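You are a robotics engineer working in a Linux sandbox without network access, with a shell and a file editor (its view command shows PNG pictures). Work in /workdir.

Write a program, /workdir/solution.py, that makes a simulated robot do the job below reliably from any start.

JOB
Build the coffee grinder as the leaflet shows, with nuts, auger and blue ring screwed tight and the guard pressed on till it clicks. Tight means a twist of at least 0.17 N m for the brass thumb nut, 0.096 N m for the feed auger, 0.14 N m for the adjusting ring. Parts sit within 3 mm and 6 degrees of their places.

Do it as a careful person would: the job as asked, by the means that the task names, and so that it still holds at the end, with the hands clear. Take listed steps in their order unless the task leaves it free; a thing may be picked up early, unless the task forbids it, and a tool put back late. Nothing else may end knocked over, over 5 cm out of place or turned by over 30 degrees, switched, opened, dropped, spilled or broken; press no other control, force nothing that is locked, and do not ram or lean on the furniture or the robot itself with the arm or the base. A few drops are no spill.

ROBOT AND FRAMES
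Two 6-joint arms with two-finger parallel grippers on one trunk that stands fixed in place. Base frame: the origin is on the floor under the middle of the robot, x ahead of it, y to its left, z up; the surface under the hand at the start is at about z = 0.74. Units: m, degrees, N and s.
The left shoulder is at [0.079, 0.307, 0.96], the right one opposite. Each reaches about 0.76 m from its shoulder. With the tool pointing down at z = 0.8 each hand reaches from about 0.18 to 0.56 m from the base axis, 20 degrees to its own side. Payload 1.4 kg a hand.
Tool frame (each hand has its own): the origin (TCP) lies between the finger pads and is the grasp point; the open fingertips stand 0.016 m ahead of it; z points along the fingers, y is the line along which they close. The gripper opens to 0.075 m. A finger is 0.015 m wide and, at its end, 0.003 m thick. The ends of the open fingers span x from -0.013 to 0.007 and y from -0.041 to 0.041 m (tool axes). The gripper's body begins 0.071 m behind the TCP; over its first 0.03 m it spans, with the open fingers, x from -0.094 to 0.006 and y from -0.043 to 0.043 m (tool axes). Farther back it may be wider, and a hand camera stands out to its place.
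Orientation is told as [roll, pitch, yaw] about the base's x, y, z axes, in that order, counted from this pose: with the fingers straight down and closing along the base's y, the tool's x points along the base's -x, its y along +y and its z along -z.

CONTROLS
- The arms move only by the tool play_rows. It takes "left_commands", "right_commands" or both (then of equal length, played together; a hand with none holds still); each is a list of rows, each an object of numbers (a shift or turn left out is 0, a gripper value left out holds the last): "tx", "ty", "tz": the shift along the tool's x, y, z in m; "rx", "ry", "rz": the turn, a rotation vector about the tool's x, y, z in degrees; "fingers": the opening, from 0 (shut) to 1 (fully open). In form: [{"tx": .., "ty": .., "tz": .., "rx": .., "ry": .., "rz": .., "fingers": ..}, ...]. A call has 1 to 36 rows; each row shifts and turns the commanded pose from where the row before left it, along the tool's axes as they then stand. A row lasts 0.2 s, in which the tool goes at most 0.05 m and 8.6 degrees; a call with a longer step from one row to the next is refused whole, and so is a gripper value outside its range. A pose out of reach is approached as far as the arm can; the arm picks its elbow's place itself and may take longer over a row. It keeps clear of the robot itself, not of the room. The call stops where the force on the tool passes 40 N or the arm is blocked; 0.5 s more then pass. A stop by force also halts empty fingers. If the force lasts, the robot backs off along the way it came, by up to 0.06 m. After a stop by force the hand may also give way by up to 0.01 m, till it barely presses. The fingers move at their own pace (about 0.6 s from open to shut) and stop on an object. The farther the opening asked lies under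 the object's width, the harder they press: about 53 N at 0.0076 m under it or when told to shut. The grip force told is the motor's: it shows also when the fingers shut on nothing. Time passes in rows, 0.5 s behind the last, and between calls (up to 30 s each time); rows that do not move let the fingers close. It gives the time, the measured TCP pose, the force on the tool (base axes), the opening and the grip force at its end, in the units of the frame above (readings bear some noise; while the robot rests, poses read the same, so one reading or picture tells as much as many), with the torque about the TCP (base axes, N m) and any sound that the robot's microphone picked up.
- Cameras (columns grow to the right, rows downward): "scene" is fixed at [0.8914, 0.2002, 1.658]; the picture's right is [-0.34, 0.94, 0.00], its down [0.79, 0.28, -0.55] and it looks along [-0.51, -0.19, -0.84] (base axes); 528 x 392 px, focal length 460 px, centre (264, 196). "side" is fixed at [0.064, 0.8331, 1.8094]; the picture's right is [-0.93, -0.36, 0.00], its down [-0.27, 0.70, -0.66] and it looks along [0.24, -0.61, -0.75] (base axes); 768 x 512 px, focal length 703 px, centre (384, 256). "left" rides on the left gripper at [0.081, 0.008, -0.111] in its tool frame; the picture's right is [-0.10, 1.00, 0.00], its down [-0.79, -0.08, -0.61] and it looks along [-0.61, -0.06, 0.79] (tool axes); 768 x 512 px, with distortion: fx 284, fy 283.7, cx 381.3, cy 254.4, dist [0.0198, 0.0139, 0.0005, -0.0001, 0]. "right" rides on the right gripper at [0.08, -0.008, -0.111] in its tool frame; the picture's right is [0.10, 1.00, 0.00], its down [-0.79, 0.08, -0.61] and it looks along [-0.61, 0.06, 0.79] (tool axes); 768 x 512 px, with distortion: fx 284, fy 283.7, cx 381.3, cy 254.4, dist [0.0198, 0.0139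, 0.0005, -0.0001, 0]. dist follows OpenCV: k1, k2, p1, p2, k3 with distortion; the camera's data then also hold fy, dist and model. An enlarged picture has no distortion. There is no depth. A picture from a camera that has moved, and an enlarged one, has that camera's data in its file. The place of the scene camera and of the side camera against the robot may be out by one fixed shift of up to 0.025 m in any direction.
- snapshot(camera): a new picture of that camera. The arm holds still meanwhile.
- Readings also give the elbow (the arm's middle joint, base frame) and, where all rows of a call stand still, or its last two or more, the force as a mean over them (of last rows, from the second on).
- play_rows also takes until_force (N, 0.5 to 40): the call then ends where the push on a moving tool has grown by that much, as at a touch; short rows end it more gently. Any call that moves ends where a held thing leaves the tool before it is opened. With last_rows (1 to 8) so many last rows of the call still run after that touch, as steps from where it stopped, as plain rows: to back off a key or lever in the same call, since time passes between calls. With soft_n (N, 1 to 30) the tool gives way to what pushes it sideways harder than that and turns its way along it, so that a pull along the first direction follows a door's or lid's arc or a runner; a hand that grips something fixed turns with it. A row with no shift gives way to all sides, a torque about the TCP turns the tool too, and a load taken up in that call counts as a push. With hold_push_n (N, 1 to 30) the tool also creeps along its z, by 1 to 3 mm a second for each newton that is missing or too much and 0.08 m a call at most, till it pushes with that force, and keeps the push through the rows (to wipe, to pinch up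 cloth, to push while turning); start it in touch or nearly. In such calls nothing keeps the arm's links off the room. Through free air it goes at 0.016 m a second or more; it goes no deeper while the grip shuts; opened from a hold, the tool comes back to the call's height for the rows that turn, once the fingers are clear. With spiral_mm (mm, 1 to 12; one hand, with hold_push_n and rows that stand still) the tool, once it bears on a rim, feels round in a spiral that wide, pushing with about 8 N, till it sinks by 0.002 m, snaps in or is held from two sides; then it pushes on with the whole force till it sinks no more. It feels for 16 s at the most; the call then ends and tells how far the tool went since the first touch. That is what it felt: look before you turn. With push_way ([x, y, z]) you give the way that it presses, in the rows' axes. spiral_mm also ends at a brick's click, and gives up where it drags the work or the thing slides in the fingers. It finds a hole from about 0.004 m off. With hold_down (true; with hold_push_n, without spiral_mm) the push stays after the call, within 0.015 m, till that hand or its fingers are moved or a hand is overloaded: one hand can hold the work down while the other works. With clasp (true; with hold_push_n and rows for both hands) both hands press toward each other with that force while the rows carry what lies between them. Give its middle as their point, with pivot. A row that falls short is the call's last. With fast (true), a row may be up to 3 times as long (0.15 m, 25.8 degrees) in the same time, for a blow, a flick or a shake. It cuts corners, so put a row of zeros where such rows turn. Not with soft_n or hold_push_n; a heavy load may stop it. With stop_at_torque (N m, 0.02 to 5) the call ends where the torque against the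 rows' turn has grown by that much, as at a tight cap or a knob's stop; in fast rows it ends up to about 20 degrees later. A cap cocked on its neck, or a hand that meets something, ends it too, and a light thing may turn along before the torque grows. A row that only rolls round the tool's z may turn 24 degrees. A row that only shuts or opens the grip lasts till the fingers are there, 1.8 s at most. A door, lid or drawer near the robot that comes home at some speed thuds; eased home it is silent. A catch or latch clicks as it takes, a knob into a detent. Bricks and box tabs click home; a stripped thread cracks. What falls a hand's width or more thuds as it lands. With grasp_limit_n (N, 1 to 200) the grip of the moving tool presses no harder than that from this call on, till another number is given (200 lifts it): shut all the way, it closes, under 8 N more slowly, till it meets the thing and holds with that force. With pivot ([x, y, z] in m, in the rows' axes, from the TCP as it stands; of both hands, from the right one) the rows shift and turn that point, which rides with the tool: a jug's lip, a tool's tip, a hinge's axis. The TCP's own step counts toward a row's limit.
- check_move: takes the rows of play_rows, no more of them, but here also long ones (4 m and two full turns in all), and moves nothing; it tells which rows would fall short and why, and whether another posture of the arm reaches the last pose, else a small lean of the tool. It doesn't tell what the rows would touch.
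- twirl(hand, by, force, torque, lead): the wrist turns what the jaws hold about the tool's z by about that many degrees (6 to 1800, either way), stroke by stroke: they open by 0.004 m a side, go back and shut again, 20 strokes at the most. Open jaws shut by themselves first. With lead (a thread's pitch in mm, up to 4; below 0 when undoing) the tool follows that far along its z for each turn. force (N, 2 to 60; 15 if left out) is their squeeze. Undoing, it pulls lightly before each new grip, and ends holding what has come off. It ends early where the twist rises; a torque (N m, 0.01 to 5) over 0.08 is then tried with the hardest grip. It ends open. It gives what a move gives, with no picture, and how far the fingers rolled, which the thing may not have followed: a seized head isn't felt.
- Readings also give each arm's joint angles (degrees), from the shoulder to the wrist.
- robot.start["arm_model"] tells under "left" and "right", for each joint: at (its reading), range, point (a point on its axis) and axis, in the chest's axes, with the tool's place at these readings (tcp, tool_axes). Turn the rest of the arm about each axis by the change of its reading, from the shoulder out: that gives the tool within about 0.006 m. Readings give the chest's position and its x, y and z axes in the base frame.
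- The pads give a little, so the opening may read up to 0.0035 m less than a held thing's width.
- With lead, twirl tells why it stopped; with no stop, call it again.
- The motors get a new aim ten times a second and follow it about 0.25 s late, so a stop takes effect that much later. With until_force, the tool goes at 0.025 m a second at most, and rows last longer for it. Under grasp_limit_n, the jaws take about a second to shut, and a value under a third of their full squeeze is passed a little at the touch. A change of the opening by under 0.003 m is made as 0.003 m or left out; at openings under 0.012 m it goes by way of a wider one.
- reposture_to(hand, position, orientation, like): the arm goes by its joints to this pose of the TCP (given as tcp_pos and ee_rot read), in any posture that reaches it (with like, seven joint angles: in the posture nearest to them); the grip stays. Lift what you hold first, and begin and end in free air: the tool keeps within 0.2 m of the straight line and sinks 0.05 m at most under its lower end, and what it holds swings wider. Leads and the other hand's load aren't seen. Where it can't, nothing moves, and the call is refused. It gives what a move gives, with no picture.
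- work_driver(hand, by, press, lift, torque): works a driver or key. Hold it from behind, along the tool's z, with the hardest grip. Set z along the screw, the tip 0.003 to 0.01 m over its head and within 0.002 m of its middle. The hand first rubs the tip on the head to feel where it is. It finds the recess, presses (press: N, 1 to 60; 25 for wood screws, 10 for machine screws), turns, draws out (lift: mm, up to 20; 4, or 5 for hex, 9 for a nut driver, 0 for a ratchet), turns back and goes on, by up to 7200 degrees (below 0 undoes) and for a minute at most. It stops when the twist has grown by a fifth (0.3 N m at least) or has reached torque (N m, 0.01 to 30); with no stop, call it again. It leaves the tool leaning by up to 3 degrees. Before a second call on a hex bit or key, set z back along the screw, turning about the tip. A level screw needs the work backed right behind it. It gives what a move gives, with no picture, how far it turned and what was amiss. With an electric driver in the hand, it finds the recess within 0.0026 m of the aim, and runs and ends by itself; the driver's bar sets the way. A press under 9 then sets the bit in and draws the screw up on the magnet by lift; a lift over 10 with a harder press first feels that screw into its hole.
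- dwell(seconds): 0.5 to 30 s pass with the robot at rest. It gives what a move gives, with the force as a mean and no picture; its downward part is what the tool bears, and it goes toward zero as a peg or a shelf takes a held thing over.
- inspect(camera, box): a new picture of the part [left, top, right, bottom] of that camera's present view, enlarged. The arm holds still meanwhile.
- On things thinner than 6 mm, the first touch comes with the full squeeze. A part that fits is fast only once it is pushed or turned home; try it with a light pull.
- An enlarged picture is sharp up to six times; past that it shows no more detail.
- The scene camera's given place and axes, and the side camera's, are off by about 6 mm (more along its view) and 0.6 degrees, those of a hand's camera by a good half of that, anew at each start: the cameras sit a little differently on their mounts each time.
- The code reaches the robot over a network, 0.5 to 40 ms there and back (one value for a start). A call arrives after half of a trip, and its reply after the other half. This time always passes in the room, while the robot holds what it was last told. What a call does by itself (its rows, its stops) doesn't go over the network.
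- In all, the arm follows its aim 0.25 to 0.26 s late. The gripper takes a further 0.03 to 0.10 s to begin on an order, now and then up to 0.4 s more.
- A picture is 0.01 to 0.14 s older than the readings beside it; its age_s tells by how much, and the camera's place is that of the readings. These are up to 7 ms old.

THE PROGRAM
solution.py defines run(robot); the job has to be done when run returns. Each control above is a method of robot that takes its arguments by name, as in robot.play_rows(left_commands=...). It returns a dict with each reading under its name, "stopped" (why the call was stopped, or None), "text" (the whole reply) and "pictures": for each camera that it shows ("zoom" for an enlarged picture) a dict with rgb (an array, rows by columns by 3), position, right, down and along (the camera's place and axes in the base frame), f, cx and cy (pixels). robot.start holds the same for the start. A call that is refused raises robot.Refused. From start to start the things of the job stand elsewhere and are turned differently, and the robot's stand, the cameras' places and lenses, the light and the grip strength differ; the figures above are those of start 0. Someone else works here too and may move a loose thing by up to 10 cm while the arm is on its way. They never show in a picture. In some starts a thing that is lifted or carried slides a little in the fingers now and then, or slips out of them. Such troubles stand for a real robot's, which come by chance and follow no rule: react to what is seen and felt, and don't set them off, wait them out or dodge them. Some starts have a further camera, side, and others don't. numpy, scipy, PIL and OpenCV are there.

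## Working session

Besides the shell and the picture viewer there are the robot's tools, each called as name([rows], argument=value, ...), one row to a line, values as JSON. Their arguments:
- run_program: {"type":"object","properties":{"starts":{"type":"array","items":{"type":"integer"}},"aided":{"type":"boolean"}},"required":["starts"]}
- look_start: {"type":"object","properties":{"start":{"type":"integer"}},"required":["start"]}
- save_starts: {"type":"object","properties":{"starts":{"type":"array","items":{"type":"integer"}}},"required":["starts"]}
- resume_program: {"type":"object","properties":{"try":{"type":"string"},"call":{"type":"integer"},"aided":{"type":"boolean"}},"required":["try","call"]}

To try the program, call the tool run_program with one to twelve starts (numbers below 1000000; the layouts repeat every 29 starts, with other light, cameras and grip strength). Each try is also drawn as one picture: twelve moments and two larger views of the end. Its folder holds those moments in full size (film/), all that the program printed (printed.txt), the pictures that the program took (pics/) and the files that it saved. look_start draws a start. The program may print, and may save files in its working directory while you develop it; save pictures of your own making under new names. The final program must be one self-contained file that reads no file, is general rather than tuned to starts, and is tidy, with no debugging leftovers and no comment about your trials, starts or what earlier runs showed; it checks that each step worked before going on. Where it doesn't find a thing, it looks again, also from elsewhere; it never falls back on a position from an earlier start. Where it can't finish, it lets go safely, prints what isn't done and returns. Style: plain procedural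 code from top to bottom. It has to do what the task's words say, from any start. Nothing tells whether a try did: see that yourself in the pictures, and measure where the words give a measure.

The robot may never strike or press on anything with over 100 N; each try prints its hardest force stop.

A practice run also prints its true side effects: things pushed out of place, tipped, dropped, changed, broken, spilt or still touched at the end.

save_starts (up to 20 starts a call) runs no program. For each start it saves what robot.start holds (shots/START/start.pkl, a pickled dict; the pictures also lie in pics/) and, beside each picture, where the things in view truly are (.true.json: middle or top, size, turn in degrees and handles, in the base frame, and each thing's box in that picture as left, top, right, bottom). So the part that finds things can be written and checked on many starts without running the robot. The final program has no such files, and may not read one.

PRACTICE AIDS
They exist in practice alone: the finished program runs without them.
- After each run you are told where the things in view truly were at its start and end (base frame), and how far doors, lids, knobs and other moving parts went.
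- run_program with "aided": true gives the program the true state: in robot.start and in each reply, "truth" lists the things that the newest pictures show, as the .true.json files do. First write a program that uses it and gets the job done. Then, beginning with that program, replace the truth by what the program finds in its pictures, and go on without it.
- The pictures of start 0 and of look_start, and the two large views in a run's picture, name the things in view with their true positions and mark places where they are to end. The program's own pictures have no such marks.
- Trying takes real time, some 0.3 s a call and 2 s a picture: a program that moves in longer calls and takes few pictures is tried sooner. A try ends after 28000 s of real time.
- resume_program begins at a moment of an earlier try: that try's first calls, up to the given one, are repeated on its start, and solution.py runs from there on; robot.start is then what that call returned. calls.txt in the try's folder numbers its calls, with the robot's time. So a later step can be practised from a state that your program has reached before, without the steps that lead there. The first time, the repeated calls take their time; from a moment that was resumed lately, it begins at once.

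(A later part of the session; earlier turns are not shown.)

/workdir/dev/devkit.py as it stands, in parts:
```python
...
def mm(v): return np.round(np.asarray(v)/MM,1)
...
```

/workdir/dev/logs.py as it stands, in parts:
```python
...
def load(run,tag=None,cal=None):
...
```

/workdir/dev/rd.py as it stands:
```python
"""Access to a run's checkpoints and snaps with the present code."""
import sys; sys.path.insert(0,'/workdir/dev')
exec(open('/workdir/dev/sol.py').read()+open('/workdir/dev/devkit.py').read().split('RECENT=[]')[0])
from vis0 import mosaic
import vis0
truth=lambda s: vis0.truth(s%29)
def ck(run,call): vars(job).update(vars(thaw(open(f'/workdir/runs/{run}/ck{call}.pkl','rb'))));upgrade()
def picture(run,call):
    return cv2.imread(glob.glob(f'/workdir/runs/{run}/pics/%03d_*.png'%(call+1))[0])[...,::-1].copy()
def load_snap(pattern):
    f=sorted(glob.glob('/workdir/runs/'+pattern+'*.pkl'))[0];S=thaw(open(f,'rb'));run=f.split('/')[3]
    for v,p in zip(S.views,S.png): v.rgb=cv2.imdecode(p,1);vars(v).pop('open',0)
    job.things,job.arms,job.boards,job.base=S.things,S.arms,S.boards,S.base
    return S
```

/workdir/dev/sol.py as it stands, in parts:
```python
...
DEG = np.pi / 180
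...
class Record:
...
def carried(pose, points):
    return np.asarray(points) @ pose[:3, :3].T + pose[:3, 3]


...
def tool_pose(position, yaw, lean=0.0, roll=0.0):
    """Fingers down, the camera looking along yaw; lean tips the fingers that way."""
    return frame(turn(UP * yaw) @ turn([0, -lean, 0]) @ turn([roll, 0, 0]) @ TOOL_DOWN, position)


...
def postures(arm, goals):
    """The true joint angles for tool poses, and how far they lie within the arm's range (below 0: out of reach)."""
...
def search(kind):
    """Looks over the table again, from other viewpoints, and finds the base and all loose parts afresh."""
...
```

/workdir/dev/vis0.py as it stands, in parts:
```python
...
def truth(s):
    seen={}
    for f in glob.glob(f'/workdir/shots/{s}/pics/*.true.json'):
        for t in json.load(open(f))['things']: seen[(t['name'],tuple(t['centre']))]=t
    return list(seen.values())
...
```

```bash
cd /workdir/dev; cat > t_body.py <<'E'
exec(open('rd.py').read())
out,A=pickle.load(open('/workdir/runs/026_start58/probe.pkl','rb'))
arm=Record(**A);xs=np.arange(0.43,0.145,-0.008)
for y,z,lean,yaw,t in out:
    m=re.search(r'short: row ([0-9, ]+) \((.*?);',t)
    rows=[int(v) for v in m.group(1).split(',')] if m else []
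    P=np.array([tool_pose([x,y,z],yaw*DEG,lean*DEG) for x in xs]);room=postures(arm,P)[1]+3*DEG
    odd=[k-1 for k in rows if room[k-1]>0.5*DEG]
    if odd:
        p=P[odd[0]];print(y,z,lean,yaw,'x %.3f'%xs[odd[0]],len(odd),'cam',mm((p@arm.told_mount)[:3,3]),'stalk',mm(carried(p,[0.118,0,-0.115])),np.int32(postures(arm,p)[0]/DEG),m.group(2)[:45])
print(arm.range/DEG,arm.square)
E
python3 t_body.py
```

```text
0.03 0.76 -20 -60 x 0.206 8 cam [193.5  67.4 891.5] stalk [170.2  92.  908.4] [61 52 88 59 89  1] row 1: joint 4 at its end (1 is at the should
0.03 0.76 -20 0 x 0.150 1 cam [111.3  37.9 891.5] stalk [ 78.4  30.  908.4] [ 55  38 115  37  73  53] row 1: joint 4 at its end (1 is at the should
0.03 0.76 -20 50 x 0.198 7 cam [167.1   5.4 891.5] stalk [152.  -24.8 908.4] [ 44  28 133  15  70  94] row 30: the arm would meet the robot's body
0.03 0.76 0 -60 x 0.214 9 cam [180.2 104.4 870.3] stalk [155.  132.2 875. ] [ 60  35 112  32  90   0] row 28: the arm would meet the robot's body
0.03 0.76 0 0 x 0.166 3 cam [ 84.7  37.9 870.3] stalk [ 48.  30. 875.] [ 60  28 124  26  90  60] row 34: the arm would meet the robot's body
0.03 0.76 0 50 x 0.206 8 cam [147.7 -27.2 870.3] stalk [130.2 -60.4 875. ] [ 53  26 129  24  90 103] row 29: the arm would meet the robot's body
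0.03 0.76 20 -60 x 0.222 10 cam [171.8 132.8 835.9] stalk [146.9 160.1 827.7] [ 58  23 134   2  89   0] row 27: the arm would meet the robot's body
0.03 0.76 20 0 x 0.294 19 cam [179.8  37.9 835.9] stalk [143.8  30.  827.7] [ 51  31 118  17 105  49] row 18: the arm would meet the robot's body
0.03 0.76 20 50 x 0.262 9 cam [182.6 -52.4 835.9] stalk [165.4 -85.1 827.7] [ 55  33 113  38 109 106] row 22: the arm would meet the robot's body
0.03 0.76 35 -60 x 0.238 12 cam [179.9 146.4 803.8] stalk [156.7 170.8 786.5] [ 55  19 147 -22  87  -3] row 25: the arm would meet the robot's body
0.03 0.76 35 0 x 0.310 21 cam [180.1  37.9 803.8] stalk [147.4  30.  786.5] [ 54  29 126   1 117  49] row 16: the arm would meet the robot's body
0.03 0.76 35 50 x 0.270 2 cam [180.5 -64.4 803.8] stalk [165.5 -94.6 786.5] [ 61  40 105  48 122 115] row 21: the arm would meet the robot's body
0.03 0.8 -20 -60 x 0.206 8 cam [193.5  67.4 931.5] stalk [170.2  92.  948.4] [61 47 87 65 89  1] row 1: joint 4 at its end (1 is at the should
0.03 0.8 -20 0 x 0.166 3 cam [127.3  37.9 931.5] stalk [ 94.4  30.  948.4] [ 52  33 111  47  74  51] row 1: joint 4 at its end (1 is at the should
0.03 0.8 -20 50 x 0.198 7 cam [167.1   5.4 931.5] stalk [152.  -24.8 948.4] [ 44  20 132  25  70  94] row 30: the arm would meet the robot's body
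0.03 0.8 0 -60 x 0.214 9 cam [180.2 104.4 910.3] stalk [155.  132.2 915. ] [ 60  29 110  40  90   0] row 28: the arm would meet the robot's body
0.03 0.8 0 0 x 0.166 3 cam [ 84.7  37.9 910.3] stalk [ 48.  30. 915.] [ 60  21 122  35  90  60] row 34: the arm would meet the robot's body
0.03 0.8 0 50 x 0.206 8 cam [147.7 -27.2 910.3] stalk [130.2 -60.4 915. ] [ 53  19 126  34  90 103] row 29: the arm would meet the robot's body
0.03 0.8 20 -60 x 0.222 10 cam [171.8 132.8 875.9] stalk [146.9 160.1 867.7] [ 58  15 131  12  89   0] row 27: the arm would meet the robot's body
0.03 0.8 20 0 x 0.182 5 cam [ 67.8  37.9 875.9] stalk [ 31.8  30.  867.7] [ 68  16 129  26 108  67] row 32: the arm would meet the robot's body
0.03 0.8 20 50 x 0.222 4 cam [142.6 -52.4 875.9] stalk [125.4 -85.1 867.7] [ 61  24 116  46 108 112] row 27: the arm would meet the robot's body
0.03 0.8 35 -60 x 0.230 11 cam [171.9 146.4 843.8] stalk [148.7 170.8 826.5] [ 57   9 146 -10  88  -2] row 26: the arm would meet the robot's body
0.03 0.8 35 0 x 0.310 21 cam [180.1  37.9 843.8] stalk [147.4  30.  826.5] [ 54  22 125  10 117  49] row 16: the arm would meet the robot's body
0.03 0.8 35 50 x 0.270 2 cam [180.5 -64.4 843.8] stalk [165.5 -94.6 826.5] [ 61  34 103  55 122 115] row 21: the arm would meet the robot's body
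0.03 0.86 -20 -60 x 0.198 7 cam [185.5  67.4 991.5] stalk [ 162.2   92.  1008.4] [62 40 84 75 89  2] row 1: joint 4 at its end (1 is at the should
0.03 0.86 -20 0 x 0.166 3 cam [127.3  37.9 991.5] stalk [  94.4   30.  1008.4] [ 52  25 107  59  74  51] row 1: joint 4 at its end (1 is at the should
0.03 0.86 -20 50 x 0.198 7 cam [167.1   5.4 991.5] stalk [ 152.   -24.8 1008.4] [ 44  11 127  39  70  94] row 30: the arm would meet the robot's body
0.03 0.86 0 -60 x 0.198 7 cam [164.2 104.4 970.3] stalk [139.  132.2 975. ] [ 62  21 106  51  90   2] row 30: the arm would meet the robot's body
0.03 0.86 0 0 x 0.166 3 cam [ 84.7  37.9 970.3] stalk [ 48.  30. 975.] [ 60  14 116  48  90  60] row 34: the arm would meet the robot's body
0.03 0.86 0 50 x 0.190 6 cam [131.7 -27.2 970.3] stalk [114.2 -60.4 975. ] [ 56   9 122  47  90 106] row 31: the arm would meet the robot's body
0.03 0.86 20 -60 x 0.198 7 cam [147.8 132.8 935.9] stalk [122.9 160.1 927.7] [ 63   4 127  27  91   2] row 30: the arm would meet the robot's body
0.03 0.86 20 0 x 0.166 3 cam [ 51.8  37.9 935.9] stalk [ 15.8  30.  927.7] [ 71   7 124  41 108  70] row 34: the arm would meet the robot's body
0.03 0.86 35 -60 x 0.198 7 cam [139.9 146.4 903.8] stalk [116.7 170.8 886.5] [ 63  -6 143   7  92   2] row 30: the arm would meet the robot's body
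0.03 0.86 35 0 x 0.166 3 cam [ 36.1  37.9 903.8] stalk [  3.4  30.  886.5] [ 80   6 128  39 124  78] row 34: the arm would meet the robot's body
0.15 0.76 -20 -60 x 0.206 8 cam [193.5 187.4 891.5] stalk [170.2 212.  908.4] [ 50  36 119  43  93  -9] row 29: the arm would meet the robot's body
0.15 0.76 -20 0 x 0.150 1 cam [111.3 157.9 891.5] stalk [ 78.4 150.  908.4] [ 38  27 138  30  77  36] row 36: the arm would meet the robot's body
0.15 0.76 -20 50 x 0.198 7 cam [167.1 125.4 891.5] stalk [152.   95.2 908.4] [ 20  22 147  17  71  69] row 30: the arm would meet the robot's body
0.15 0.76 0 -60 x 0.214 9 cam [180.2 224.4 870.3] stalk [155.  252.2 875. ] [ 46  20 138  21  90 -13] row 28: the arm would meet the robot's body
0.15 0.76 0 0 x 0.166 3 cam [ 84.7 157.9 870.3] stalk [ 48. 150. 875.] [ 44  13 149  17  90  44] row 34: the arm would meet the robot's body
0.15 0.76 0 50 x 0.206 8 cam [147.7  92.8 870.3] stalk [130.2  59.6 875. ] [ 33  13 149  17  90  83] row 29: the arm would meet the robot's body
0.15 0.76 20 -60 x 0.222 10 cam [171.8 252.8 835.9] stalk [146.9 280.1 827.7] [ 41   8 156  -3  83 -17] row 27: the arm would meet the robot's body
0.15 0.76 20 0 x 0.294 19 cam [179.8 157.9 835.9] stalk [143.8 150.  827.7] [ 34  18 141   3 101  32] row 18: the arm would meet the robot's body
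0.15 0.76 20 50 x 0.262 15 cam [182.6  67.6 835.9] stalk [165.4  34.9 827.7] [ 40  18 139  21 109  90] row 22: the arm would meet the robot's body
0.15 0.76 35 -60 x 0.230 5 cam [171.9 266.4 803.8] stalk [148.7 290.8 786.5] [ 35   6 168 -27  76 -20] row 26: the arm would meet the robot's body
0.15 0.76 35 0 x 0.310 21 cam [180.1 157.9 803.8] stalk [147.4 150.  786.5] [ 38  16 150 -16 110  32] row 16: the arm would meet the robot's body
0.15 0.76 35 50 x 0.270 10 cam [180.5  55.6 803.8] stalk [165.5  25.4 786.5] [ 48  23 135  26 124 100] row 21: the arm would meet the robot's body
0.15 0.8 -20 -60 x 0.206 8 cam [193.5 187.4 931.5] stalk [170.2 212.  948.4] [ 50  29 118  51  93  -9] row 29: the arm would meet the robot's body
0.15 0.8 -20 0 x 0.166 3 cam [127.3 157.9 931.5] stalk [ 94.4 150.  948.4] [ 36  20 133  42  78  34] row 34: the arm would meet the robot's body
0.15 0.8 -20 50 x 0.198 7 cam [167.1 125.4 931.5] stalk [152.   95.2 948.4] [ 20  11 145  29  71  69] row 30: the arm would meet the robot's body
0.15 0.8 0 -60 x 0.214 9 cam [180.2 224.4 910.3] stalk [155.  252.2 915. ] [ 46  12 135  31  90 -13] row 28: the arm would meet the robot's body
0.15 0.8 0 0 x 0.166 3 cam [ 84.7 157.9 910.3] stalk [ 48. 150. 915.] [ 44   4 146  29  90  44] row 34: the arm would meet the robot's body
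0.15 0.8 0 50 x 0.206 8 cam [147.7  92.8 910.3] stalk [130.2  59.6 915. ] [ 33   3 146  29  90  83] row 29: the arm would meet the robot's body
0.15 0.8 20 -60 x 0.222 10 cam [171.8 252.8 875.9] stalk [146.9 280.1 867.7] [ 41  -2 152  10  83 -17] row 27: the arm would meet the robot's body
0.15 0.8 20 0 x 0.182 5 cam [ 67.8 157.9 875.9] stalk [ 31.8 150.  867.7] [ 54  -6 155  19 106  52] row 32: the arm would meet the robot's body
0.15 0.8 20 50 x 0.222 10 cam [142.6  67.6 875.9] stalk [125.4  34.9 867.7] [ 46   5 142  33 109  97] row 27: the arm would meet the robot's body
0.15 0.8 35 -60 x 0.230 9 cam [171.9 266.4 843.8] stalk [148.7 290.8 826.5] [ 35 -10 164  -7  76 -20] row 26: the arm would meet the robot's body
0.15 0.8 35 0 x 0.310 21 cam [180.1 157.9 843.8] stalk [147.4 150.  826.5] [ 38   6 148  -3 110  32] row 16: the arm would meet the robot's body
0.15 0.8 35 50 x 0.270 10 cam [180.5  55.6 843.8] stalk [165.5  25.4 826.5] [ 48  15 133  36 124 100] row 21: the arm would meet the robot's body
0.15 0.86 -20 -60 x 0.198 7 cam [185.5 187.4 991.5] stalk [ 162.2  212.  1008.4] [ 51  20 115  63  92  -8] row 1: joint 4 at its end (1 is at the should
0.15 0.86 -20 0 x 0.166 3 cam [127.3 157.9 991.5] stalk [  94.4  150.  1008.4] [ 36  10 128  56  78  34] row 1: joint 4 at its end (1 is at the should
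0.15 0.86 -20 50 x 0.198 7 cam [167.1 125.4 991.5] stalk [ 152.    95.2 1008.4] [ 20   0 139  46  71  69] row 30: the arm would meet the robot's body
0.15 0.86 0 -60 x 0.198 7 cam [164.2 224.4 970.3] stalk [139.  252.2 975. ] [ 49   1 131  46  90 -10] row 30: the arm would meet the robot's body
0.15 0.86 0 0 x 0.166 3 cam [ 84.7 157.9 970.3] stalk [ 48. 150. 975.] [ 44  -6 138  47  90  44] row 34: the arm would meet the robot's body
0.15 0.86 0 50 x 0.190 6 cam [131.7  92.8 970.3] stalk [114.2  59.6 975. ] [ 36  -9 142  47  90  86] row 31: the arm would meet the robot's body
0.15 0.86 20 -60 x 0.198 7 cam [147.8 252.8 935.9] stalk [122.9 280.1 927.7] [ 46 -18 147  31  85 -12] row 30: the arm would meet the robot's body
0.15 0.86 20 0 x 0.166 3 cam [ 51.8 157.9 935.9] stalk [ 15.8 150.  927.7] [ 58 -19 147  41 107  57] row 34: the arm would meet the robot's body
0.15 0.86 20 50 x 0.190 6 cam [110.6  67.6 935.9] stalk [ 93.4  34.9 927.7] [ 53  -7 139  53 109 104] row 31: the arm would meet the robot's body
0.15 0.86 35 -60 x 0.198 7 cam [139.9 266.4 903.8] stalk [116.7 290.8 886.5] [ 42 -34 160  20  79 -14] row 30: the arm would meet the robot's body
0.15 0.86 35 0 x 0.166 3 cam [ 36.1 157.9 903.8] stalk [  3.4 150.  886.5] [ 72 -23 152  39 123  69] row 34: the arm would meet the robot's body
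0.15 0.93 20 -60 x 0.158 2 cam [ 107.8  252.8 1005.9] stalk [ 82.9 280.1 997.7] [ 56 -30 137  52  88  -3] row 35: the arm would meet the robot's body
0.15 0.93 35 -60 x 0.190 6 cam [131.9 266.4 973.8] stalk [108.7 290.8 956.5] [ 44 -40 146  40  81 -12] row 31: the arm would meet the robot's body
0.27 0.76 -20 -60 x 0.206 8 cam [193.5 307.4 891.5] stalk [170.2 332.  908.4] [ 30  26 141  30  99 -27] row 29: the arm would meet the robot's body
0.27 0.76 -20 0 x 0.150 1 cam [111.3 277.9 891.5] stalk [ 78.4 270.  908.4] [  9  22 149  28  86   8] row 36: the arm would meet the robot's body
0.27 0.76 -20 50 x 0.198 7 cam [167.1 245.4 891.5] stalk [152.  215.2 908.4] [-12  23 146  26  78  35] row 30: the arm would meet the robot's body
0.27 0.76 0 -60 x 0.214 9 cam [180.2 344.4 870.3] stalk [155.  372.2 875. ] [ 21   9 154  15  90 -38] row 28: the arm would meet the robot's body
0.27 0.76 0 0 x 0.198 7 cam [116.7 277.9 870.3] stalk [ 80. 270. 875.] [  9   9 155  15  90   9] row 30: the arm would meet the robot's body
0.27 0.76 0 50 x 0.206 8 cam [147.7 212.8 870.3] stalk [130.2 179.6 875. ] [ -1   7 157  14  90  48] row 29: the arm would meet the robot's body
0.27 0.76 20 -60 x 0.222 6 cam [171.8 372.8 835.9] stalk [146.9 400.1 827.7] [  6   0 165   3  73 -52] row 27: the arm would meet the robot's body
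0.27 0.76 20 0 x 0.294 13 cam [179.8 277.9 835.9] stalk [143.8 270.  827.7] [  7  10 152  -3  92   7] row 18: the arm would meet the robot's body
0.27 0.76 20 50 x 0.262 13 cam [182.6 187.6 835.9] stalk [165.4 154.9 827.7] [ 12   7 155   7 107  60] row 22: the arm would meet the robot's body
0.27 0.76 35 -60 x 0.230 4 cam [171.9 386.4 803.8] stalk [148.7 410.8 786.5] [ -8   0 169  -4  57 -64] row 26: the arm would meet the robot's body
0.27 0.76 35 0 x 0.310 6 cam [180.1 277.9 803.8] stalk [147.4 270.  786.5] [  8  10 164 -28  95   7] row 16: the arm would meet the robot's body
0.27 0.76 35 50 x 0.270 16 cam [180.5 175.6 803.8] stalk [165.5 145.4 786.5] [ 23   9 158   1 123  70] row 21: the arm would meet the robot's body
0.27 0.8 -20 -60 x 0.206 8 cam [193.5 307.4 931.5] stalk [170.2 332.  948.4] [ 30  16 139  41  99 -27] row 29: the arm would meet the robot's body
0.27 0.8 -20 0 x 0.166 3 cam [127.3 277.9 931.5] stalk [ 94.4 270.  948.4] [  8  14 143  41  87   7] row 34: the arm would meet the robot's body
0.27 0.8 -20 50 x 0.198 7 cam [167.1 245.4 931.5] stalk [152.  215.2 948.4] [-12  13 145  38  78  35] row 30: the arm would meet the robot's body
0.27 0.8 0 -60 x 0.214 9 cam [180.2 344.4 910.3] stalk [155.  372.2 915. ] [ 21   0 151  29  90 -38] row 28: the arm would meet the robot's body
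0.27 0.8 0 0 x 0.206 8 cam [124.7 277.9 910.3] stalk [ 88. 270. 915.] [  8   0 150  29  90   8] row 29: the arm would meet the robot's body
0.27 0.8 0 50 x 0.206 8 cam [147.7 212.8 910.3] stalk [130.2 179.6 915. ] [ -1  -4 154  29  90  48] row 29: the arm would meet the robot's body
0.27 0.8 20 -60 x 0.222 10 cam [171.8 372.8 875.9] stalk [146.9 400.1 867.7] [  6 -14 161  21  73 -52] row 27: the arm would meet the robot's body
0.27 0.8 20 0 x 0.230 11 cam [115.8 277.9 875.9] stalk [ 79.8 270.  867.7] [ 10 -15 162  13  93  10] row 26: the arm would meet the robot's body
0.27 0.8 20 50 x 0.222 10 cam [142.6 187.6 875.9] stalk [125.4 154.9 867.7] [ 15 -12 159  24 108  64] row 27: the arm would meet the robot's body
0.27 0.8 35 -60 x 0.230 9 cam [171.9 386.4 843.8] stalk [148.7 410.8 826.5] [ -8 -15 165  16  57 -64] row 26: the arm would meet the robot's body
0.27 0.8 35 0 x 0.310 10 cam [180.1 277.9 843.8] stalk [147.4 270.  826.5] [  8  -4 161 -11  95   7] row 16: the arm would meet the robot's body
0.27 0.8 35 50 x 0.270 16 cam [180.5 175.6 843.8] stalk [165.5 145.4 826.5] [ 23  -2 155  16 123  70] row 21: the arm would meet the robot's body
0.27 0.86 -20 -60 x 0.198 7 cam [185.5 307.4 991.5] stalk [ 162.2  332.  1008.4] [ 31   4 136  57  99 -26] row 30: the arm would meet the robot's body
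0.27 0.86 -20 0 x 0.174 4 cam [135.3 277.9 991.5] stalk [ 102.4  270.  1008.4] [  8   4 136  58  87   7] row 33: the arm would meet the robot's body
0.27 0.86 -20 50 x 0.198 7 cam [167.1 245.4 991.5] stalk [ 152.   215.2 1008.4] [-12   1 139  55  78  35] row 30: the arm would meet the robot's body
0.27 0.86 0 -60 x 0.198 7 cam [164.2 344.4 970.3] stalk [139.  372.2 975. ] [ 23 -15 146  49  90 -36] row 30: the arm would meet the robot's body
0.27 0.86 0 0 x 0.214 9 cam [132.7 277.9 970.3] stalk [ 96. 270. 975.] [  8  -9 141  47  90   8] row 28: the arm would meet the robot's body
0.27 0.86 0 50 x 0.190 6 cam [131.7 212.8 970.3] stalk [114.2 179.6 975. ] [ -1 -19 148  50  90  48] row 31: the arm would meet the robot's body
0.27 0.86 20 -60 x 0.198 7 cam [147.8 372.8 935.9] stalk [122.9 400.1 927.7] [  7 -33 154  45  74 -51] row 30: the arm would meet the robot's body
0.27 0.86 20 0 x 0.254 14 cam [139.8 277.9 935.9] stalk [103.8 270.  927.7] [  9 -20 149  31  93   8] row 23: the arm would meet the robot's body
0.27 0.86 20 50 x 0.190 6 cam [110.6 187.6 935.9] stalk [ 93.4 154.9 927.7] [ 19 -32 154  50 108  68] row 31: the arm would meet the robot's body
0.27 0.86 35 -60 x 0.198 7 cam [139.9 386.4 903.8] stalk [116.7 410.8 886.5] [-11 -39 159  47  57 -67] row 30: the arm would meet the robot's body
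0.27 0.86 35 0 x 0.262 15 cam [132.1 277.9 903.8] stalk [ 99.4 270.  886.5] [ 11 -34 160  19  96   9] row 22: the arm would meet the robot's body
0.27 0.86 35 50 x 0.190 6 cam [100.5 175.6 903.8] stalk [ 85.5 145.4 886.5] [ 39 -31 156  54 124  89] row 31: the arm would meet the robot's body
0.27 0.93 -20 50 x 0.158 2 cam [ 127.1  245.4 1061.5] stalk [ 112.   215.2 1078.4] [-15 -16 136  76  78  32] row 35: the arm would meet the robot's body
0.27 0.93 0 -60 x 0.150 1 cam [ 116.2  344.4 1040.3] stalk [  91.   372.2 1045. ] [ 31 -32 138  73  90 -28] row 36: the arm would meet the robot's body
0.27 0.93 0 0 x 0.166 3 cam [  84.7  277.9 1040.3] stalk [  48.  270. 1045.] [ 11 -26 136  70  90  11] row 34: the arm would meet the robot's body
0.27 0.93 0 50 x 0.166 3 cam [ 107.7  212.8 1040.3] stalk [  90.2  179.6 1045. ] [ -1 -31 138  72  90  48] row 34: the arm would meet the robot's body
0.27 0.93 20 -60 x 0.166 3 cam [ 115.8  372.8 1005.9] stalk [ 90.9 400.1 997.7] [  9 -45 142  69  74 -48] row 34: the arm would meet the robot's body
0.27 0.93 20 0 x 0.230 11 cam [ 115.8  277.9 1005.9] stalk [ 79.8 270.  997.7] [ 10 -31 138  53  93  10] row 26: the arm would meet the robot's body
0.27 0.93 20 50 x 0.174 4 cam [  94.6  187.6 1005.9] stalk [ 77.4 154.9 997.7] [ 21 -39 140  72 108  70] row 33: the arm would meet the robot's body
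0.27 0.93 35 -60 x 0.182 5 cam [123.9 386.4 973.8] stalk [100.7 410.8 956.5] [-13 -46 145  69  56 -69] row 32: the arm would meet the robot's body
0.27 0.93 35 0 x 0.270 16 cam [140.1 277.9 973.8] stalk [107.4 270.  956.5] [ 11 -37 145  37  96   9] row 21: the arm would meet the robot's body
0.27 0.93 35 50 x 0.182 5 cam [ 92.5 175.6 973.8] stalk [ 77.5 145.4 956.5] [ 41 -36 141  76 124  92] row 32: the arm would meet the robot's body
0.42 0.76 -20 -60 x 0.206 8 cam [193.5 457.4 891.5] stalk [170.2 482.  908.4] [-10  20 151  15 108 -68] row 29: the arm would meet the robot's body
0.42 0.76 -20 0 x 0.150 1 cam [111.3 427.9 891.5] stalk [ 78.4 420.  908.4] [-32  25 142  29 100 -30] row 36: the arm would meet the robot's body
0.42 0.76 0 -60 x 0.214 9 cam [180.2 494.4 870.3] stalk [155.  522.2 875. ] [-24  10 153  15  90 -84] row 28: the arm would meet the robot's body
0.42 0.76 0 0 x 0.166 3 cam [ 84.7 427.9 870.3] stalk [ 48. 420. 875.] [-38  10 153  15  90 -38] row 34: the arm would meet the robot's body
0.42 0.76 0 50 x 0.182 5 cam [123.7 362.8 870.3] stalk [106.2 329.6 875. ] [-45  14 148  17  90   4] row 32: the arm would meet the robot's body
0.42 0.76 20 -60 x 0.222 9 cam [171.8 522.8 835.9] stalk [146.9 550.1 827.7] [ -40   11  149   22   70 -101] row 27: the arm would meet the robot's body
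0.42 0.76 20 0 x 0.294 19 cam [179.8 427.9 835.9] stalk [143.8 420.  827.7] [-28  15 145   1  80 -27] row 18: the arm would meet the robot's body
0.42 0.76 20 50 x 0.262 15 cam [182.6 337.6 835.9] stalk [165.4 304.9 827.7] [-29  10 152  -2  96  19] row 22: the arm would meet the robot's body
0.42 0.76 35 -60 x 0.230 2 cam [171.9 536.4 803.8] stalk [148.7 560.8 786.5] [ -50   19  142   31   57 -114] row 26: the arm would meet the robot's body
0.42 0.76 35 0 x 0.310 21 cam [180.1 427.9 803.8] stalk [147.4 420.  786.5] [-32  14 155 -20  72 -27] row 16: the arm would meet the robot's body
0.42 0.76 35 50 x 0.270 6 cam [180.5 325.6 803.8] stalk [165.5 295.4 786.5] [-23   8 164 -25 104  22] row 21: the arm would meet the robot's body
0.42 0.8 -20 -60 x 0.206 8 cam [193.5 457.4 931.5] stalk [170.2 482.  948.4] [-10   9 149  28 108 -68] row 29: the arm would meet the robot's body
0.42 0.8 -20 0 x 0.166 3 cam [127.3 427.9 931.5] stalk [ 94.4 420.  948.4] [-30  18 137  41  99 -28] row 34: the arm would meet the robot's body
0.42 0.8 0 -60 x 0.214 9 cam [180.2 494.4 910.3] stalk [155.  522.2 915. ] [-24   0 150  29  90 -84] row 28: the arm would meet the robot's body
0.42 0.8 0 0 x 0.166 3 cam [ 84.7 427.9 910.3] stalk [ 48. 420. 915.] [-38   0 150  29  90 -38] row 34: the arm would meet the robot's body
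0.42 0.8 0 50 x 0.150 1 cam [ 91.7 362.8 910.3] stalk [ 74.2 329.6 915. ] [-52   0 150  29  90  -2] row 36: the arm would meet the robot's body
0.42 0.8 20 -60 x 0.222 9 cam [171.8 522.8 875.9] stalk [146.9 550.1 867.7] [ -40    2  146   35   70 -101] row 27: the arm would meet the robot's body
0.42 0.8 20 0 x 0.182 5 cam [ 67.8 427.9 875.9] stalk [ 31.8 420.  867.7] [-48 -13 160  19  75 -46] row 32: the arm would meet the robot's body
0.42 0.8 20 50 x 0.214 9 cam [134.6 337.6 875.9] stalk [117.4 304.9 867.7] [-36  -9 158  11  94  12] row 28: the arm would meet the robot's body
0.42 0.8 35 -60 x 0.230 2 cam [171.9 536.4 843.8] stalk [148.7 560.8 826.5] [ -50   10  140   42   57 -114] row 26: the arm would meet the robot's body
0.42 0.8 35 0 x 0.310 21 cam [180.1 427.9 843.8] stalk [147.4 420.  826.5] [-32   2 153  -6  72 -27] row 16: the arm would meet the robot's body
0.42 0.8 35 50 x 0.270 10 cam [180.5 325.6 843.8] stalk [165.5 295.4 826.5] [-23  -6 161  -7 104  22] row 21: the arm would meet the robot's body
0.42 0.86 -20 -60 x 0.198 7 cam [185.5 457.4 991.5] stalk [ 162.2  482.  1008.4] [-10  -5 145  47 108 -69] row 30: the arm would meet the robot's body
0.42 0.86 -20 0 x 0.166 3 cam [127.3 427.9 991.5] stalk [  94.4  420.  1008.4] [-30   7 132  57  99 -28] row 1: joint 4 at its end (1 is at the should
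0.42 0.86 0 -60 x 0.198 7 cam [164.2 494.4 970.3] stalk [139.  522.2 975. ] [-27 -14 145  48  90 -87] row 30: the arm would meet the robot's body
0.42 0.86 0 0 x 0.166 3 cam [ 84.7 427.9 970.3] stalk [ 48. 420. 975.] [-38 -10 142  48  90 -38] row 34: the arm would meet the robot's body
0.42 0.86 0 50 x 0.166 3 cam [107.7 362.8 970.3] stalk [ 90.2 329.6 975. ] [-48  -8 140  47  90   1] row 34: the arm would meet the robot's body
0.42 0.86 20 -60 x 0.198 6 cam [147.8 522.8 935.9] stalk [122.9 550.1 927.7] [ -45  -11  141   54   70 -106] row 30: the arm would meet the robot's body
0.42 0.86 20 0 x 0.166 3 cam [ 51.8 427.9 935.9] stalk [ 15.8 420.  927.7] [-52 -27 152  42  74 -51] row 34: the arm would meet the robot's body
0.42 0.86 20 50 x 0.214 9 cam [134.6 337.6 935.9] stalk [117.4 304.9 927.7] [-36 -20 149  31  94  12] row 28: the arm would meet the robot's body
0.42 0.86 35 0 x 0.166 3 cam [ 36.1 427.9 903.8] stalk [  3.4 420.  886.5] [-68 -33 157  41  57 -64] row 34: the arm would meet the robot's body
0.42 0.86 35 50 x 0.214 9 cam [124.5 325.6 903.8] stalk [109.5 295.4 886.5] [-32 -37 161  22  99  14] row 28: the arm would meet the robot's body
0.42 0.93 20 50 x 0.182 5 cam [ 102.6  337.6 1005.9] stalk [ 85.4 304.9 997.7] [-43 -32 138  53  92   5] row 32: the arm would meet the robot's body
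0.42 0.93 35 50 x 0.230 11 cam [140.5 325.6 973.8] stalk [125.5 295.4 956.5] [-29 -37 144  39 101  17] row 26: the arm would meet the robot's body
[[-148.  173.]
 [ -88.  118.]
 [   2.  175.]
 [ -88.   88.]
 [   2.  178.]
 [-118.  118.]] [[0.06   0.3    0.9191]
 [0.08   0.3    0.96  ]
 [0.08   0.2999 1.224 ]
 [0.325  0.3    1.284 ]
 [0.3645 0.3    1.21  ]
 [0.325  0.3    1.1747]]
```

```bash
cd /workdir; for s in 60 61 79; do echo == $s; grep -n "FAILED\|study\|take" runs/025_start$s/log.txt | tail -9 | cut -c1-200; ls runs/025_start$s/ck*; done; python3 - <<'E'
import sys;sys.path.insert(0,'dev')
import vis0
for s in range(29):
    print(s,[(t['name'][-6:],[round(v,3) for v in t['centre']],t['tilt']) for t in vis0.truth(s) if t['tilt']>60])
E
```

```text
== 60
75:241 t409 r970 study brass thumb nut 0.46 moved [ 1.5 -0.1  0.9] at [ 524.3 -396.7  755.7] tilt 0
76:241 t409 r970 take brass thumb nut r c2.1 [l24 r0 y1]->[l24 r0 y-1] stop 0 w24 g[ 4.  0. 18.] to [519 -16 789]
154:423 t648 r1497 FAILED the brass thumb nut doesn't screw down @ screw<fit_part
223:633 t894 r2138 study brass thumb nut 0.46 moved [-2.1 -2.2  1.8] at [ 515.9 -132.7  759.8] tilt 90
224:633 t894 r2140 FAILED no hand can bring the brass thumb nut to its place @ fetch<fit_part
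225:637 t902 r2151 study brass thumb nut 0.46 moved [ 0.8  0.9 -0.4] at [ 516.6 -131.8  759.4] tilt 90
226:637 t902 r2152 FAILED no hand can bring the brass thumb nut to its place @ fetch<fit_part
227:641 t911 r2166 study brass thumb nut 0.44 moved [-0.1 -0.1 -0.4] at [ 516.5 -131.8  759.1] tilt 90
228:641 t911 r2167 FAILED no hand can bring the brass thumb nut to its place @ fetch<fit_part
runs/025_start60/ck166.pkl
runs/025_start60/ck203.pkl
runs/025_start60/ck237.pkl
runs/025_start60/ck46.pkl
runs/025_start60/ck629.pkl
== 61
296:691 t1146 r2798 take short spring r c15.7 [l45 r0 y-23]->[l-35 r0 y75] stop 0 w10 g[-8.  0. 22.] to [ 353 -100  763]
302:714 t1180 r2872 study short spring 0.53 moved [0.3 2.8 0.9] at [ 355.2 -104.2  747.9] tilt 0
303:714 t1180 r2872 take short spring l c1.3 [l15 r0 y0]->[l14 r0 y0] stop 0 w10 g[ 3.  0. 20.] to [420  51 815]
315:745 t1222 r2950 study short spring 0.47 moved [ 0.2 -1.1  1.8] at [ 366.1 -409.3  746.1] tilt 90
316:745 t1222 r2952 FAILED no hand can bring the short spring to its place @ fetch<fit_part
317:749 t1229 r2960 study short spring 0.51 moved [0.5 0.6 0.2] at [ 366.7 -408.7  746.4] tilt 90
318:749 t1229 r2961 FAILED no hand can bring the short spring to its place @ fetch<fit_part
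319:753 t1235 r2970 study short spring 0.46 moved [ 0.6 -0.1 -0.4] at [ 367.2 -408.8  746. ] tilt 90
320:753 t1235 r2971 FAILED no hand can bring the short spring to its place @ fetch<fit_part
runs/025_start61/ck107.pkl
runs/025_start61/ck135.pkl
runs/025_start61/ck287.pkl
runs/025_start61/ck46.pkl
runs/025_start61/ck485.pkl
runs/025_start61/ck511.pkl
runs/025_start61/ck536.pkl
runs/025_start61/ck563.pkl
runs/025_start61/ck648.pkl
runs/025_start61/ck680.pkl
runs/025_start61/ck741.pkl
runs/025_start61/ck77.pkl
== 79
65:185 t322 r936 take brass thumb nut r c5.3 [l31 r-4 y4]->[l-20 r0 y-66] stop 0 w24 g[-3.  0. 22.] to [391 -54 761]
71:207 t359 r990 study brass thumb nut 0.57 moved [-1.6  0.7 -0.2] at [386.6 -51.2 747.3] tilt 0
72:207 t359 r991 take brass thumb nut l c2.1 [l19 r0 y0]->[l19 r0 y0] stop 0 w24 g[ 3.  0. 20.] to [510  48 790]
156:419 t692 r1808 study brass thumb nut 0.47 moved [ 0.2 -0.1  0.6] at [ 522.  -371.2  751.1] tilt 90
157:419 t692 r1808 FAILED no hand can bring the brass thumb nut to its place @ fetch<fit_part
158:423 t698 r1817 study brass thumb nut 0.44 moved [ 0.5  0.8 -1.8] at [ 522.5 -370.4  749.3] tilt 91
159:423 t698 r1818 FAILED no hand can bring the brass thumb nut to its place @ fetch<fit_part
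160:427 t705 r1829 study brass thumb nut 0.44 moved [ 0.3 -0.6  1.3] at [ 522.8 -370.9  750.6] tilt 90
161:427 t705 r1829 FAILED no hand can bring the brass thumb nut to its place @ fetch<fit_part
runs/025_start79/ck123.pkl
runs/025_start79/ck177.pkl
runs/025_start79/ck415.pkl
runs/025_start79/ck46.pkl
runs/025_start79/ck93.pkl
0 [(' auger', [0.489, 0.429, 0.749], 90)]
1 [(' auger', [0.413, 0.167, 0.749], 90)]
2 []
3 [('spring', [0.335, -0.414, 0.745], 90), ('spring', [0.337, -0.172, 0.745], 90)]
4 [('spring', [0.334, -0.313, 0.745], 90)]
5 []
6 [(' auger', [0.417, 0.162, 0.749], 90)]
7 []
8 [(' auger', [0.291, 0.24, 0.749], 90)]
9 []
10 []
11 []
12 []
13 [('spring', [0.347, 0.024, 0.745], 90), ('mb nut', [0.285, -0.116, 0.752], 90)]
14 [(' auger', [0.544, 0.526, 0.749], 90)]
15 []
16 [('mb nut', [0.332, -0.095, 0.752], 90)]
17 []
18 []
19 [('spring', [0.414, -0.026, 0.745], 90)]
20 []
21 [('mb nut', [0.524, -0.373, 0.752], 90), (' auger', [0.382, 0.433, 0.749], 90)]
22 [('spring', [0.438, -0.149, 0.745], 90)]
23 []
24 []
25 []
26 []
27 []
28 [(' auger', [0.304, 0.533, 0.749], 90)]
```

```bash
cd /workdir; python3 - <<'E'
import re,glob
for f in sorted(glob.glob('runs/025_*/log.txt')):
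    print(f);last=''
    for l in open(f):
        if ' take ' in l: last=l.split('take ')[1][:60].strip();first=True
        m=re.search(r' held ([0-9.]+) .*grasp change \[(.*?)\] \[(.*?)\]',l)
        if m:
            a=[float(x) for x in m.group(2).split()];b=[float(x) for x in m.group(3).split()]
            if max(map(abs,a))>2.6 or max(map(abs,b))>5: print('  ',l.split()[0],last,m.group(1),a,b,'' if first else 'LATER')
            first=False
        if 'left the tool' in l or 'thud' in l: print('  ',l[:150].strip())
        m=re.search(r'study (.*?) ([0-9.-]+) moved \[(.*?)\]',l)
        if m and (max(abs(float(x)) for x in m.group(3).split())>6 or float(m.group(2))<0.3): print('  ',l[:120].strip())
E
```

```text
runs/025_start58/log.txt
   427 t764 r1836 NEW KEYS {'stopped in row 16 (right hand)': 'the held thing left the tool; the commanded pose is now the measured one'}
   427 t764 r1836   !! stopped in row 16 (right hand): the held thing left the tool; the commanded pose is now the measured one right joints allow a turn
   428 t768 r1838 NEW KEYS {'stopped (right hand)': 'the held thing left the tool; the commanded pose is now the measured one'}
   428 t768 r1838   !! stopped (right hand): the held thing left the tool; the commanded pose is now the measured one stopped (right hand): the held thin
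   429 t770 r1841 FAILED the right arm stopped: stopped in row 16 (right hand): the held thing left the tool; the commanded pose is now the measured one
   732 short spring r c2.8 [l23 r2 y-8]->[l19 r0 y1] stop 0 w10 g[ 0.55 [2.1, 0.1, -3.0] [-0.42, -0.32, 0.35] 
   995 hopper gasket r c2.3 [l9 r0 y-2]->[l9 r0 y0] stop 2 w49 g[ 1 0.29 [0.4, 0.2, 4.7] [-1.13, -3.3, 0.34] 
runs/025_start60/log.txt
   81 t138 r457 NEW KEYS {'stopped in row 5 (right hand)': 'the held thing left the tool; the commanded pose is now the measured one'}
   81 t138 r457   !! stopped in row 5 (right hand): the held thing left the tool; the commanded pose is now the measured one right joints allow a turn ab
   83 t142 r458 FAILED the right arm stopped: stopped in row 5 (right hand): the held thing left the tool; the commanded pose is now the measured one @ s
   92 t152 r477 study brass thumb nut 0.18 moved [ 3.8 -6.2  4.7] at [ 503.9 -134.9  760.2] tilt 90
   186 drive gear l c4.3 [l19 r0 y-2]->[l19 r0 y-1] stop 0 w20 g[ 5 0.42 [0.0, -0.2, 4.3] [0.74, 0.41, -0.54] 
   223 grinding chamber l c6.2 [l28 r0 y1]->[l30 r0 y-50] stop 0 w6 0.55 [-3.7, 0.0, 0.9] [-0.12, -0.39, 0.14] 
runs/025_start61/log.txt
runs/025_start64/log.txt
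   50 t94 r397 study cone burr 0.17 moved [0.  3.5 2.6] at [428.1 151.  756. ] tilt 0
   825 short spring l c1.4 [l15 r0 y0]->[l14 r0 y2] stop 0 w10 g[ 3 0.56 [-1.6, 0.0, 3.1] [-0.38, 1.66, 0.26] LATER
   852 t1408 r3374 study short spring 0.06 moved [ 0.5 -1.  -1.1] at [459.  327.4 752.3] tilt 90
   1019 ring burr l c2.2 [l14 r0 y0]->[l15 r0 y2] stop 11 w43 g[ 5. 0.62 [0.5, -0.0, 3.3] [1.44, -1.28, -0.83] LATER
   1124 hopper gasket r c5.1 [l25 r0 y1]->[l24 r0 y-1] stop 2 w49 g[ 0.32 [-0.3, 0.5, 4.4] [0.08, -7.28, -0.28] 
   1157 finger guard r c2.4 [l25 r0 y0]->[l24 r0 y-1] stop 0 w16 g[ 0.51 [-1.6, -0.2, 3.0] [0.88, 0.18, -0.93] 
runs/025_start65/log.txt
   451 t766 r1854 NEW KEYS {'stopped in row 19 (right hand)': 'the held thing left the tool; the commanded pose is now the measured one'}
   451 t766 r1854   !! stopped in row 19 (right hand): the held thing left the tool; the commanded pose is now the measured one right joints allow a turn
   453 t772 r1857 FAILED the right arm stopped: stopped in row 19 (right hand): the held thing left the tool; the commanded pose is now the measured one
   763 t1225 r2836 study short spring 0.05 moved [-2.6  2.5  1.7] at [556.7 462.1 745.3] tilt 90
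   1183 finger guard r c1.6 [l19 r0 y-2]->[l19 r0 y0] stop 0 w16 g[ 0.47 [-0.4, 0.7, 2.8] [-0.74, -0.51, 0.64] 
runs/025_start67/log.txt
   531 t836 r1993 study brass thumb nut -0.03 moved [ 4.   5.6 -2.6] at [ 316.2 -125.   748.6] tilt 46
   856 cone burr l c3.7 [l5 r1 y-65]->[l25 r0 y3] stop 0 w34 g[ 2. 0.44 [-2.4, 0.1, 3.4] [0.25, -2.01, -0.35] 
   1207 short spring l c1.8 [l19 r0 y1]->[l19 r0 y-1] stop 0 w10 g[ 0.64 [-3.0, 0.2, 2.7] [0.09, -0.56, -0.07] 
   1232 t1805 r4104 study short spring 0.38 moved [ 7.8 -1.1 -4.3] at [ 630.5 -317.4  745.6] tilt 90
   1282 short spring l c1.8 [l19 r0 y3]->[l20 r0 y1] stop 0 w10 g[ 4 0.57 [-2.4, 0.0, 3.0] [-0.26, 0.85, 0.21] 
   1299 t1895 r4207 study short spring 0.11 moved [ 1.7  4.5 -3.3] at [ 631.  -312.3  742.2] tilt 97
   1346 t1971 r4299 study short spring 0.15 moved [ 0.9 -0.  -0.4] at [496.6 212.5 751.4] tilt 90
   1392 t2041 r4378 study short spring -0.00 moved [ 1.9 -0.2  1. ] at [399.6 313.5 752.4] tilt 90
   1438 t2112 r4453 study short spring 0.01 moved [ 1.2 -0.3 -0.1] at [479.4 306.6 752. ] tilt 90
   1484 t2182 r4530 study short spring 0.20 moved [ 0.6  0.5 -0.7] at [481.3 286.  751.6] tilt 99
   1488 t2189 r4537 study short spring 0.04 moved [-0.1 -0.3  0.8] at [481.3 285.7 752.5] tilt 90
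   1534 t2261 r4606 study short spring 0.23 moved [ 5.  -9.3  1.6] at [ 532.3 -170.1  752.5] tilt 90
   1580 t2334 r4689 study short spring 0.14 moved [-0.   2.9  2.1] at [555.7 490.5 748.4] tilt 93
   1626 t2407 r4774 study short spring 0.15 moved [ 3.   4.3 -0.5] at [ 529.4 -182.   754.6] tilt 0
   1672 t2480 r4867 study short spring 0.29 moved [ 5.2  1.6 -0.4] at [ 537.3 -116.2  756.2] tilt 19
   1676 t2491 r4884 study short spring 0.25 moved [0.4 0.6 1.2] at [ 537.7 -115.6  757.3] tilt 24
   1722 t2569 r4990 study short spring 0.08 moved [2.2 1.7 1.4] at [399.3 327.  753. ] tilt 90
   1768 t2647 r5106 study short spring 0.37 moved [ 8.6 -7.4 -0.2] at [ 765.5 -384.8  745.7] tilt 89
runs/025_start71/log.txt
runs/025_start74/log.txt
   187 brass thumb nut l c3.3 [l20 r0 y27]->[l4 r0 y1] stop 0 w24 g 0.49 [-2.7, -0.3, 3.3] [-1.16, -1.2, 0.26] LATER
   569 cone burr l c7.4 [l18 r-14 y34]->[l39 r0 y0] stop 0 w34 g[ 3 0.35 [1.6, 0.2, -4.7] [-0.17, -0.41, 0.37] 
   1099 ring burr l c1.9 [l14 r0 y0]->[l14 r0 y0] stop 11 w43 g[ 5. 0.62 [-0.9, 0.3, -2.8] [-0.44, 0.54, 0.31] 
   1278 finger guard r c2.7 [l24 r0 y0]->[l24 r0 y-2] stop 0 w16 g[ 0.50 [-1.8, -0.2, 2.9] [0.7, 0.07, -0.77] 
runs/025_start79/log.txt
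runs/025_start82/log.txt
```

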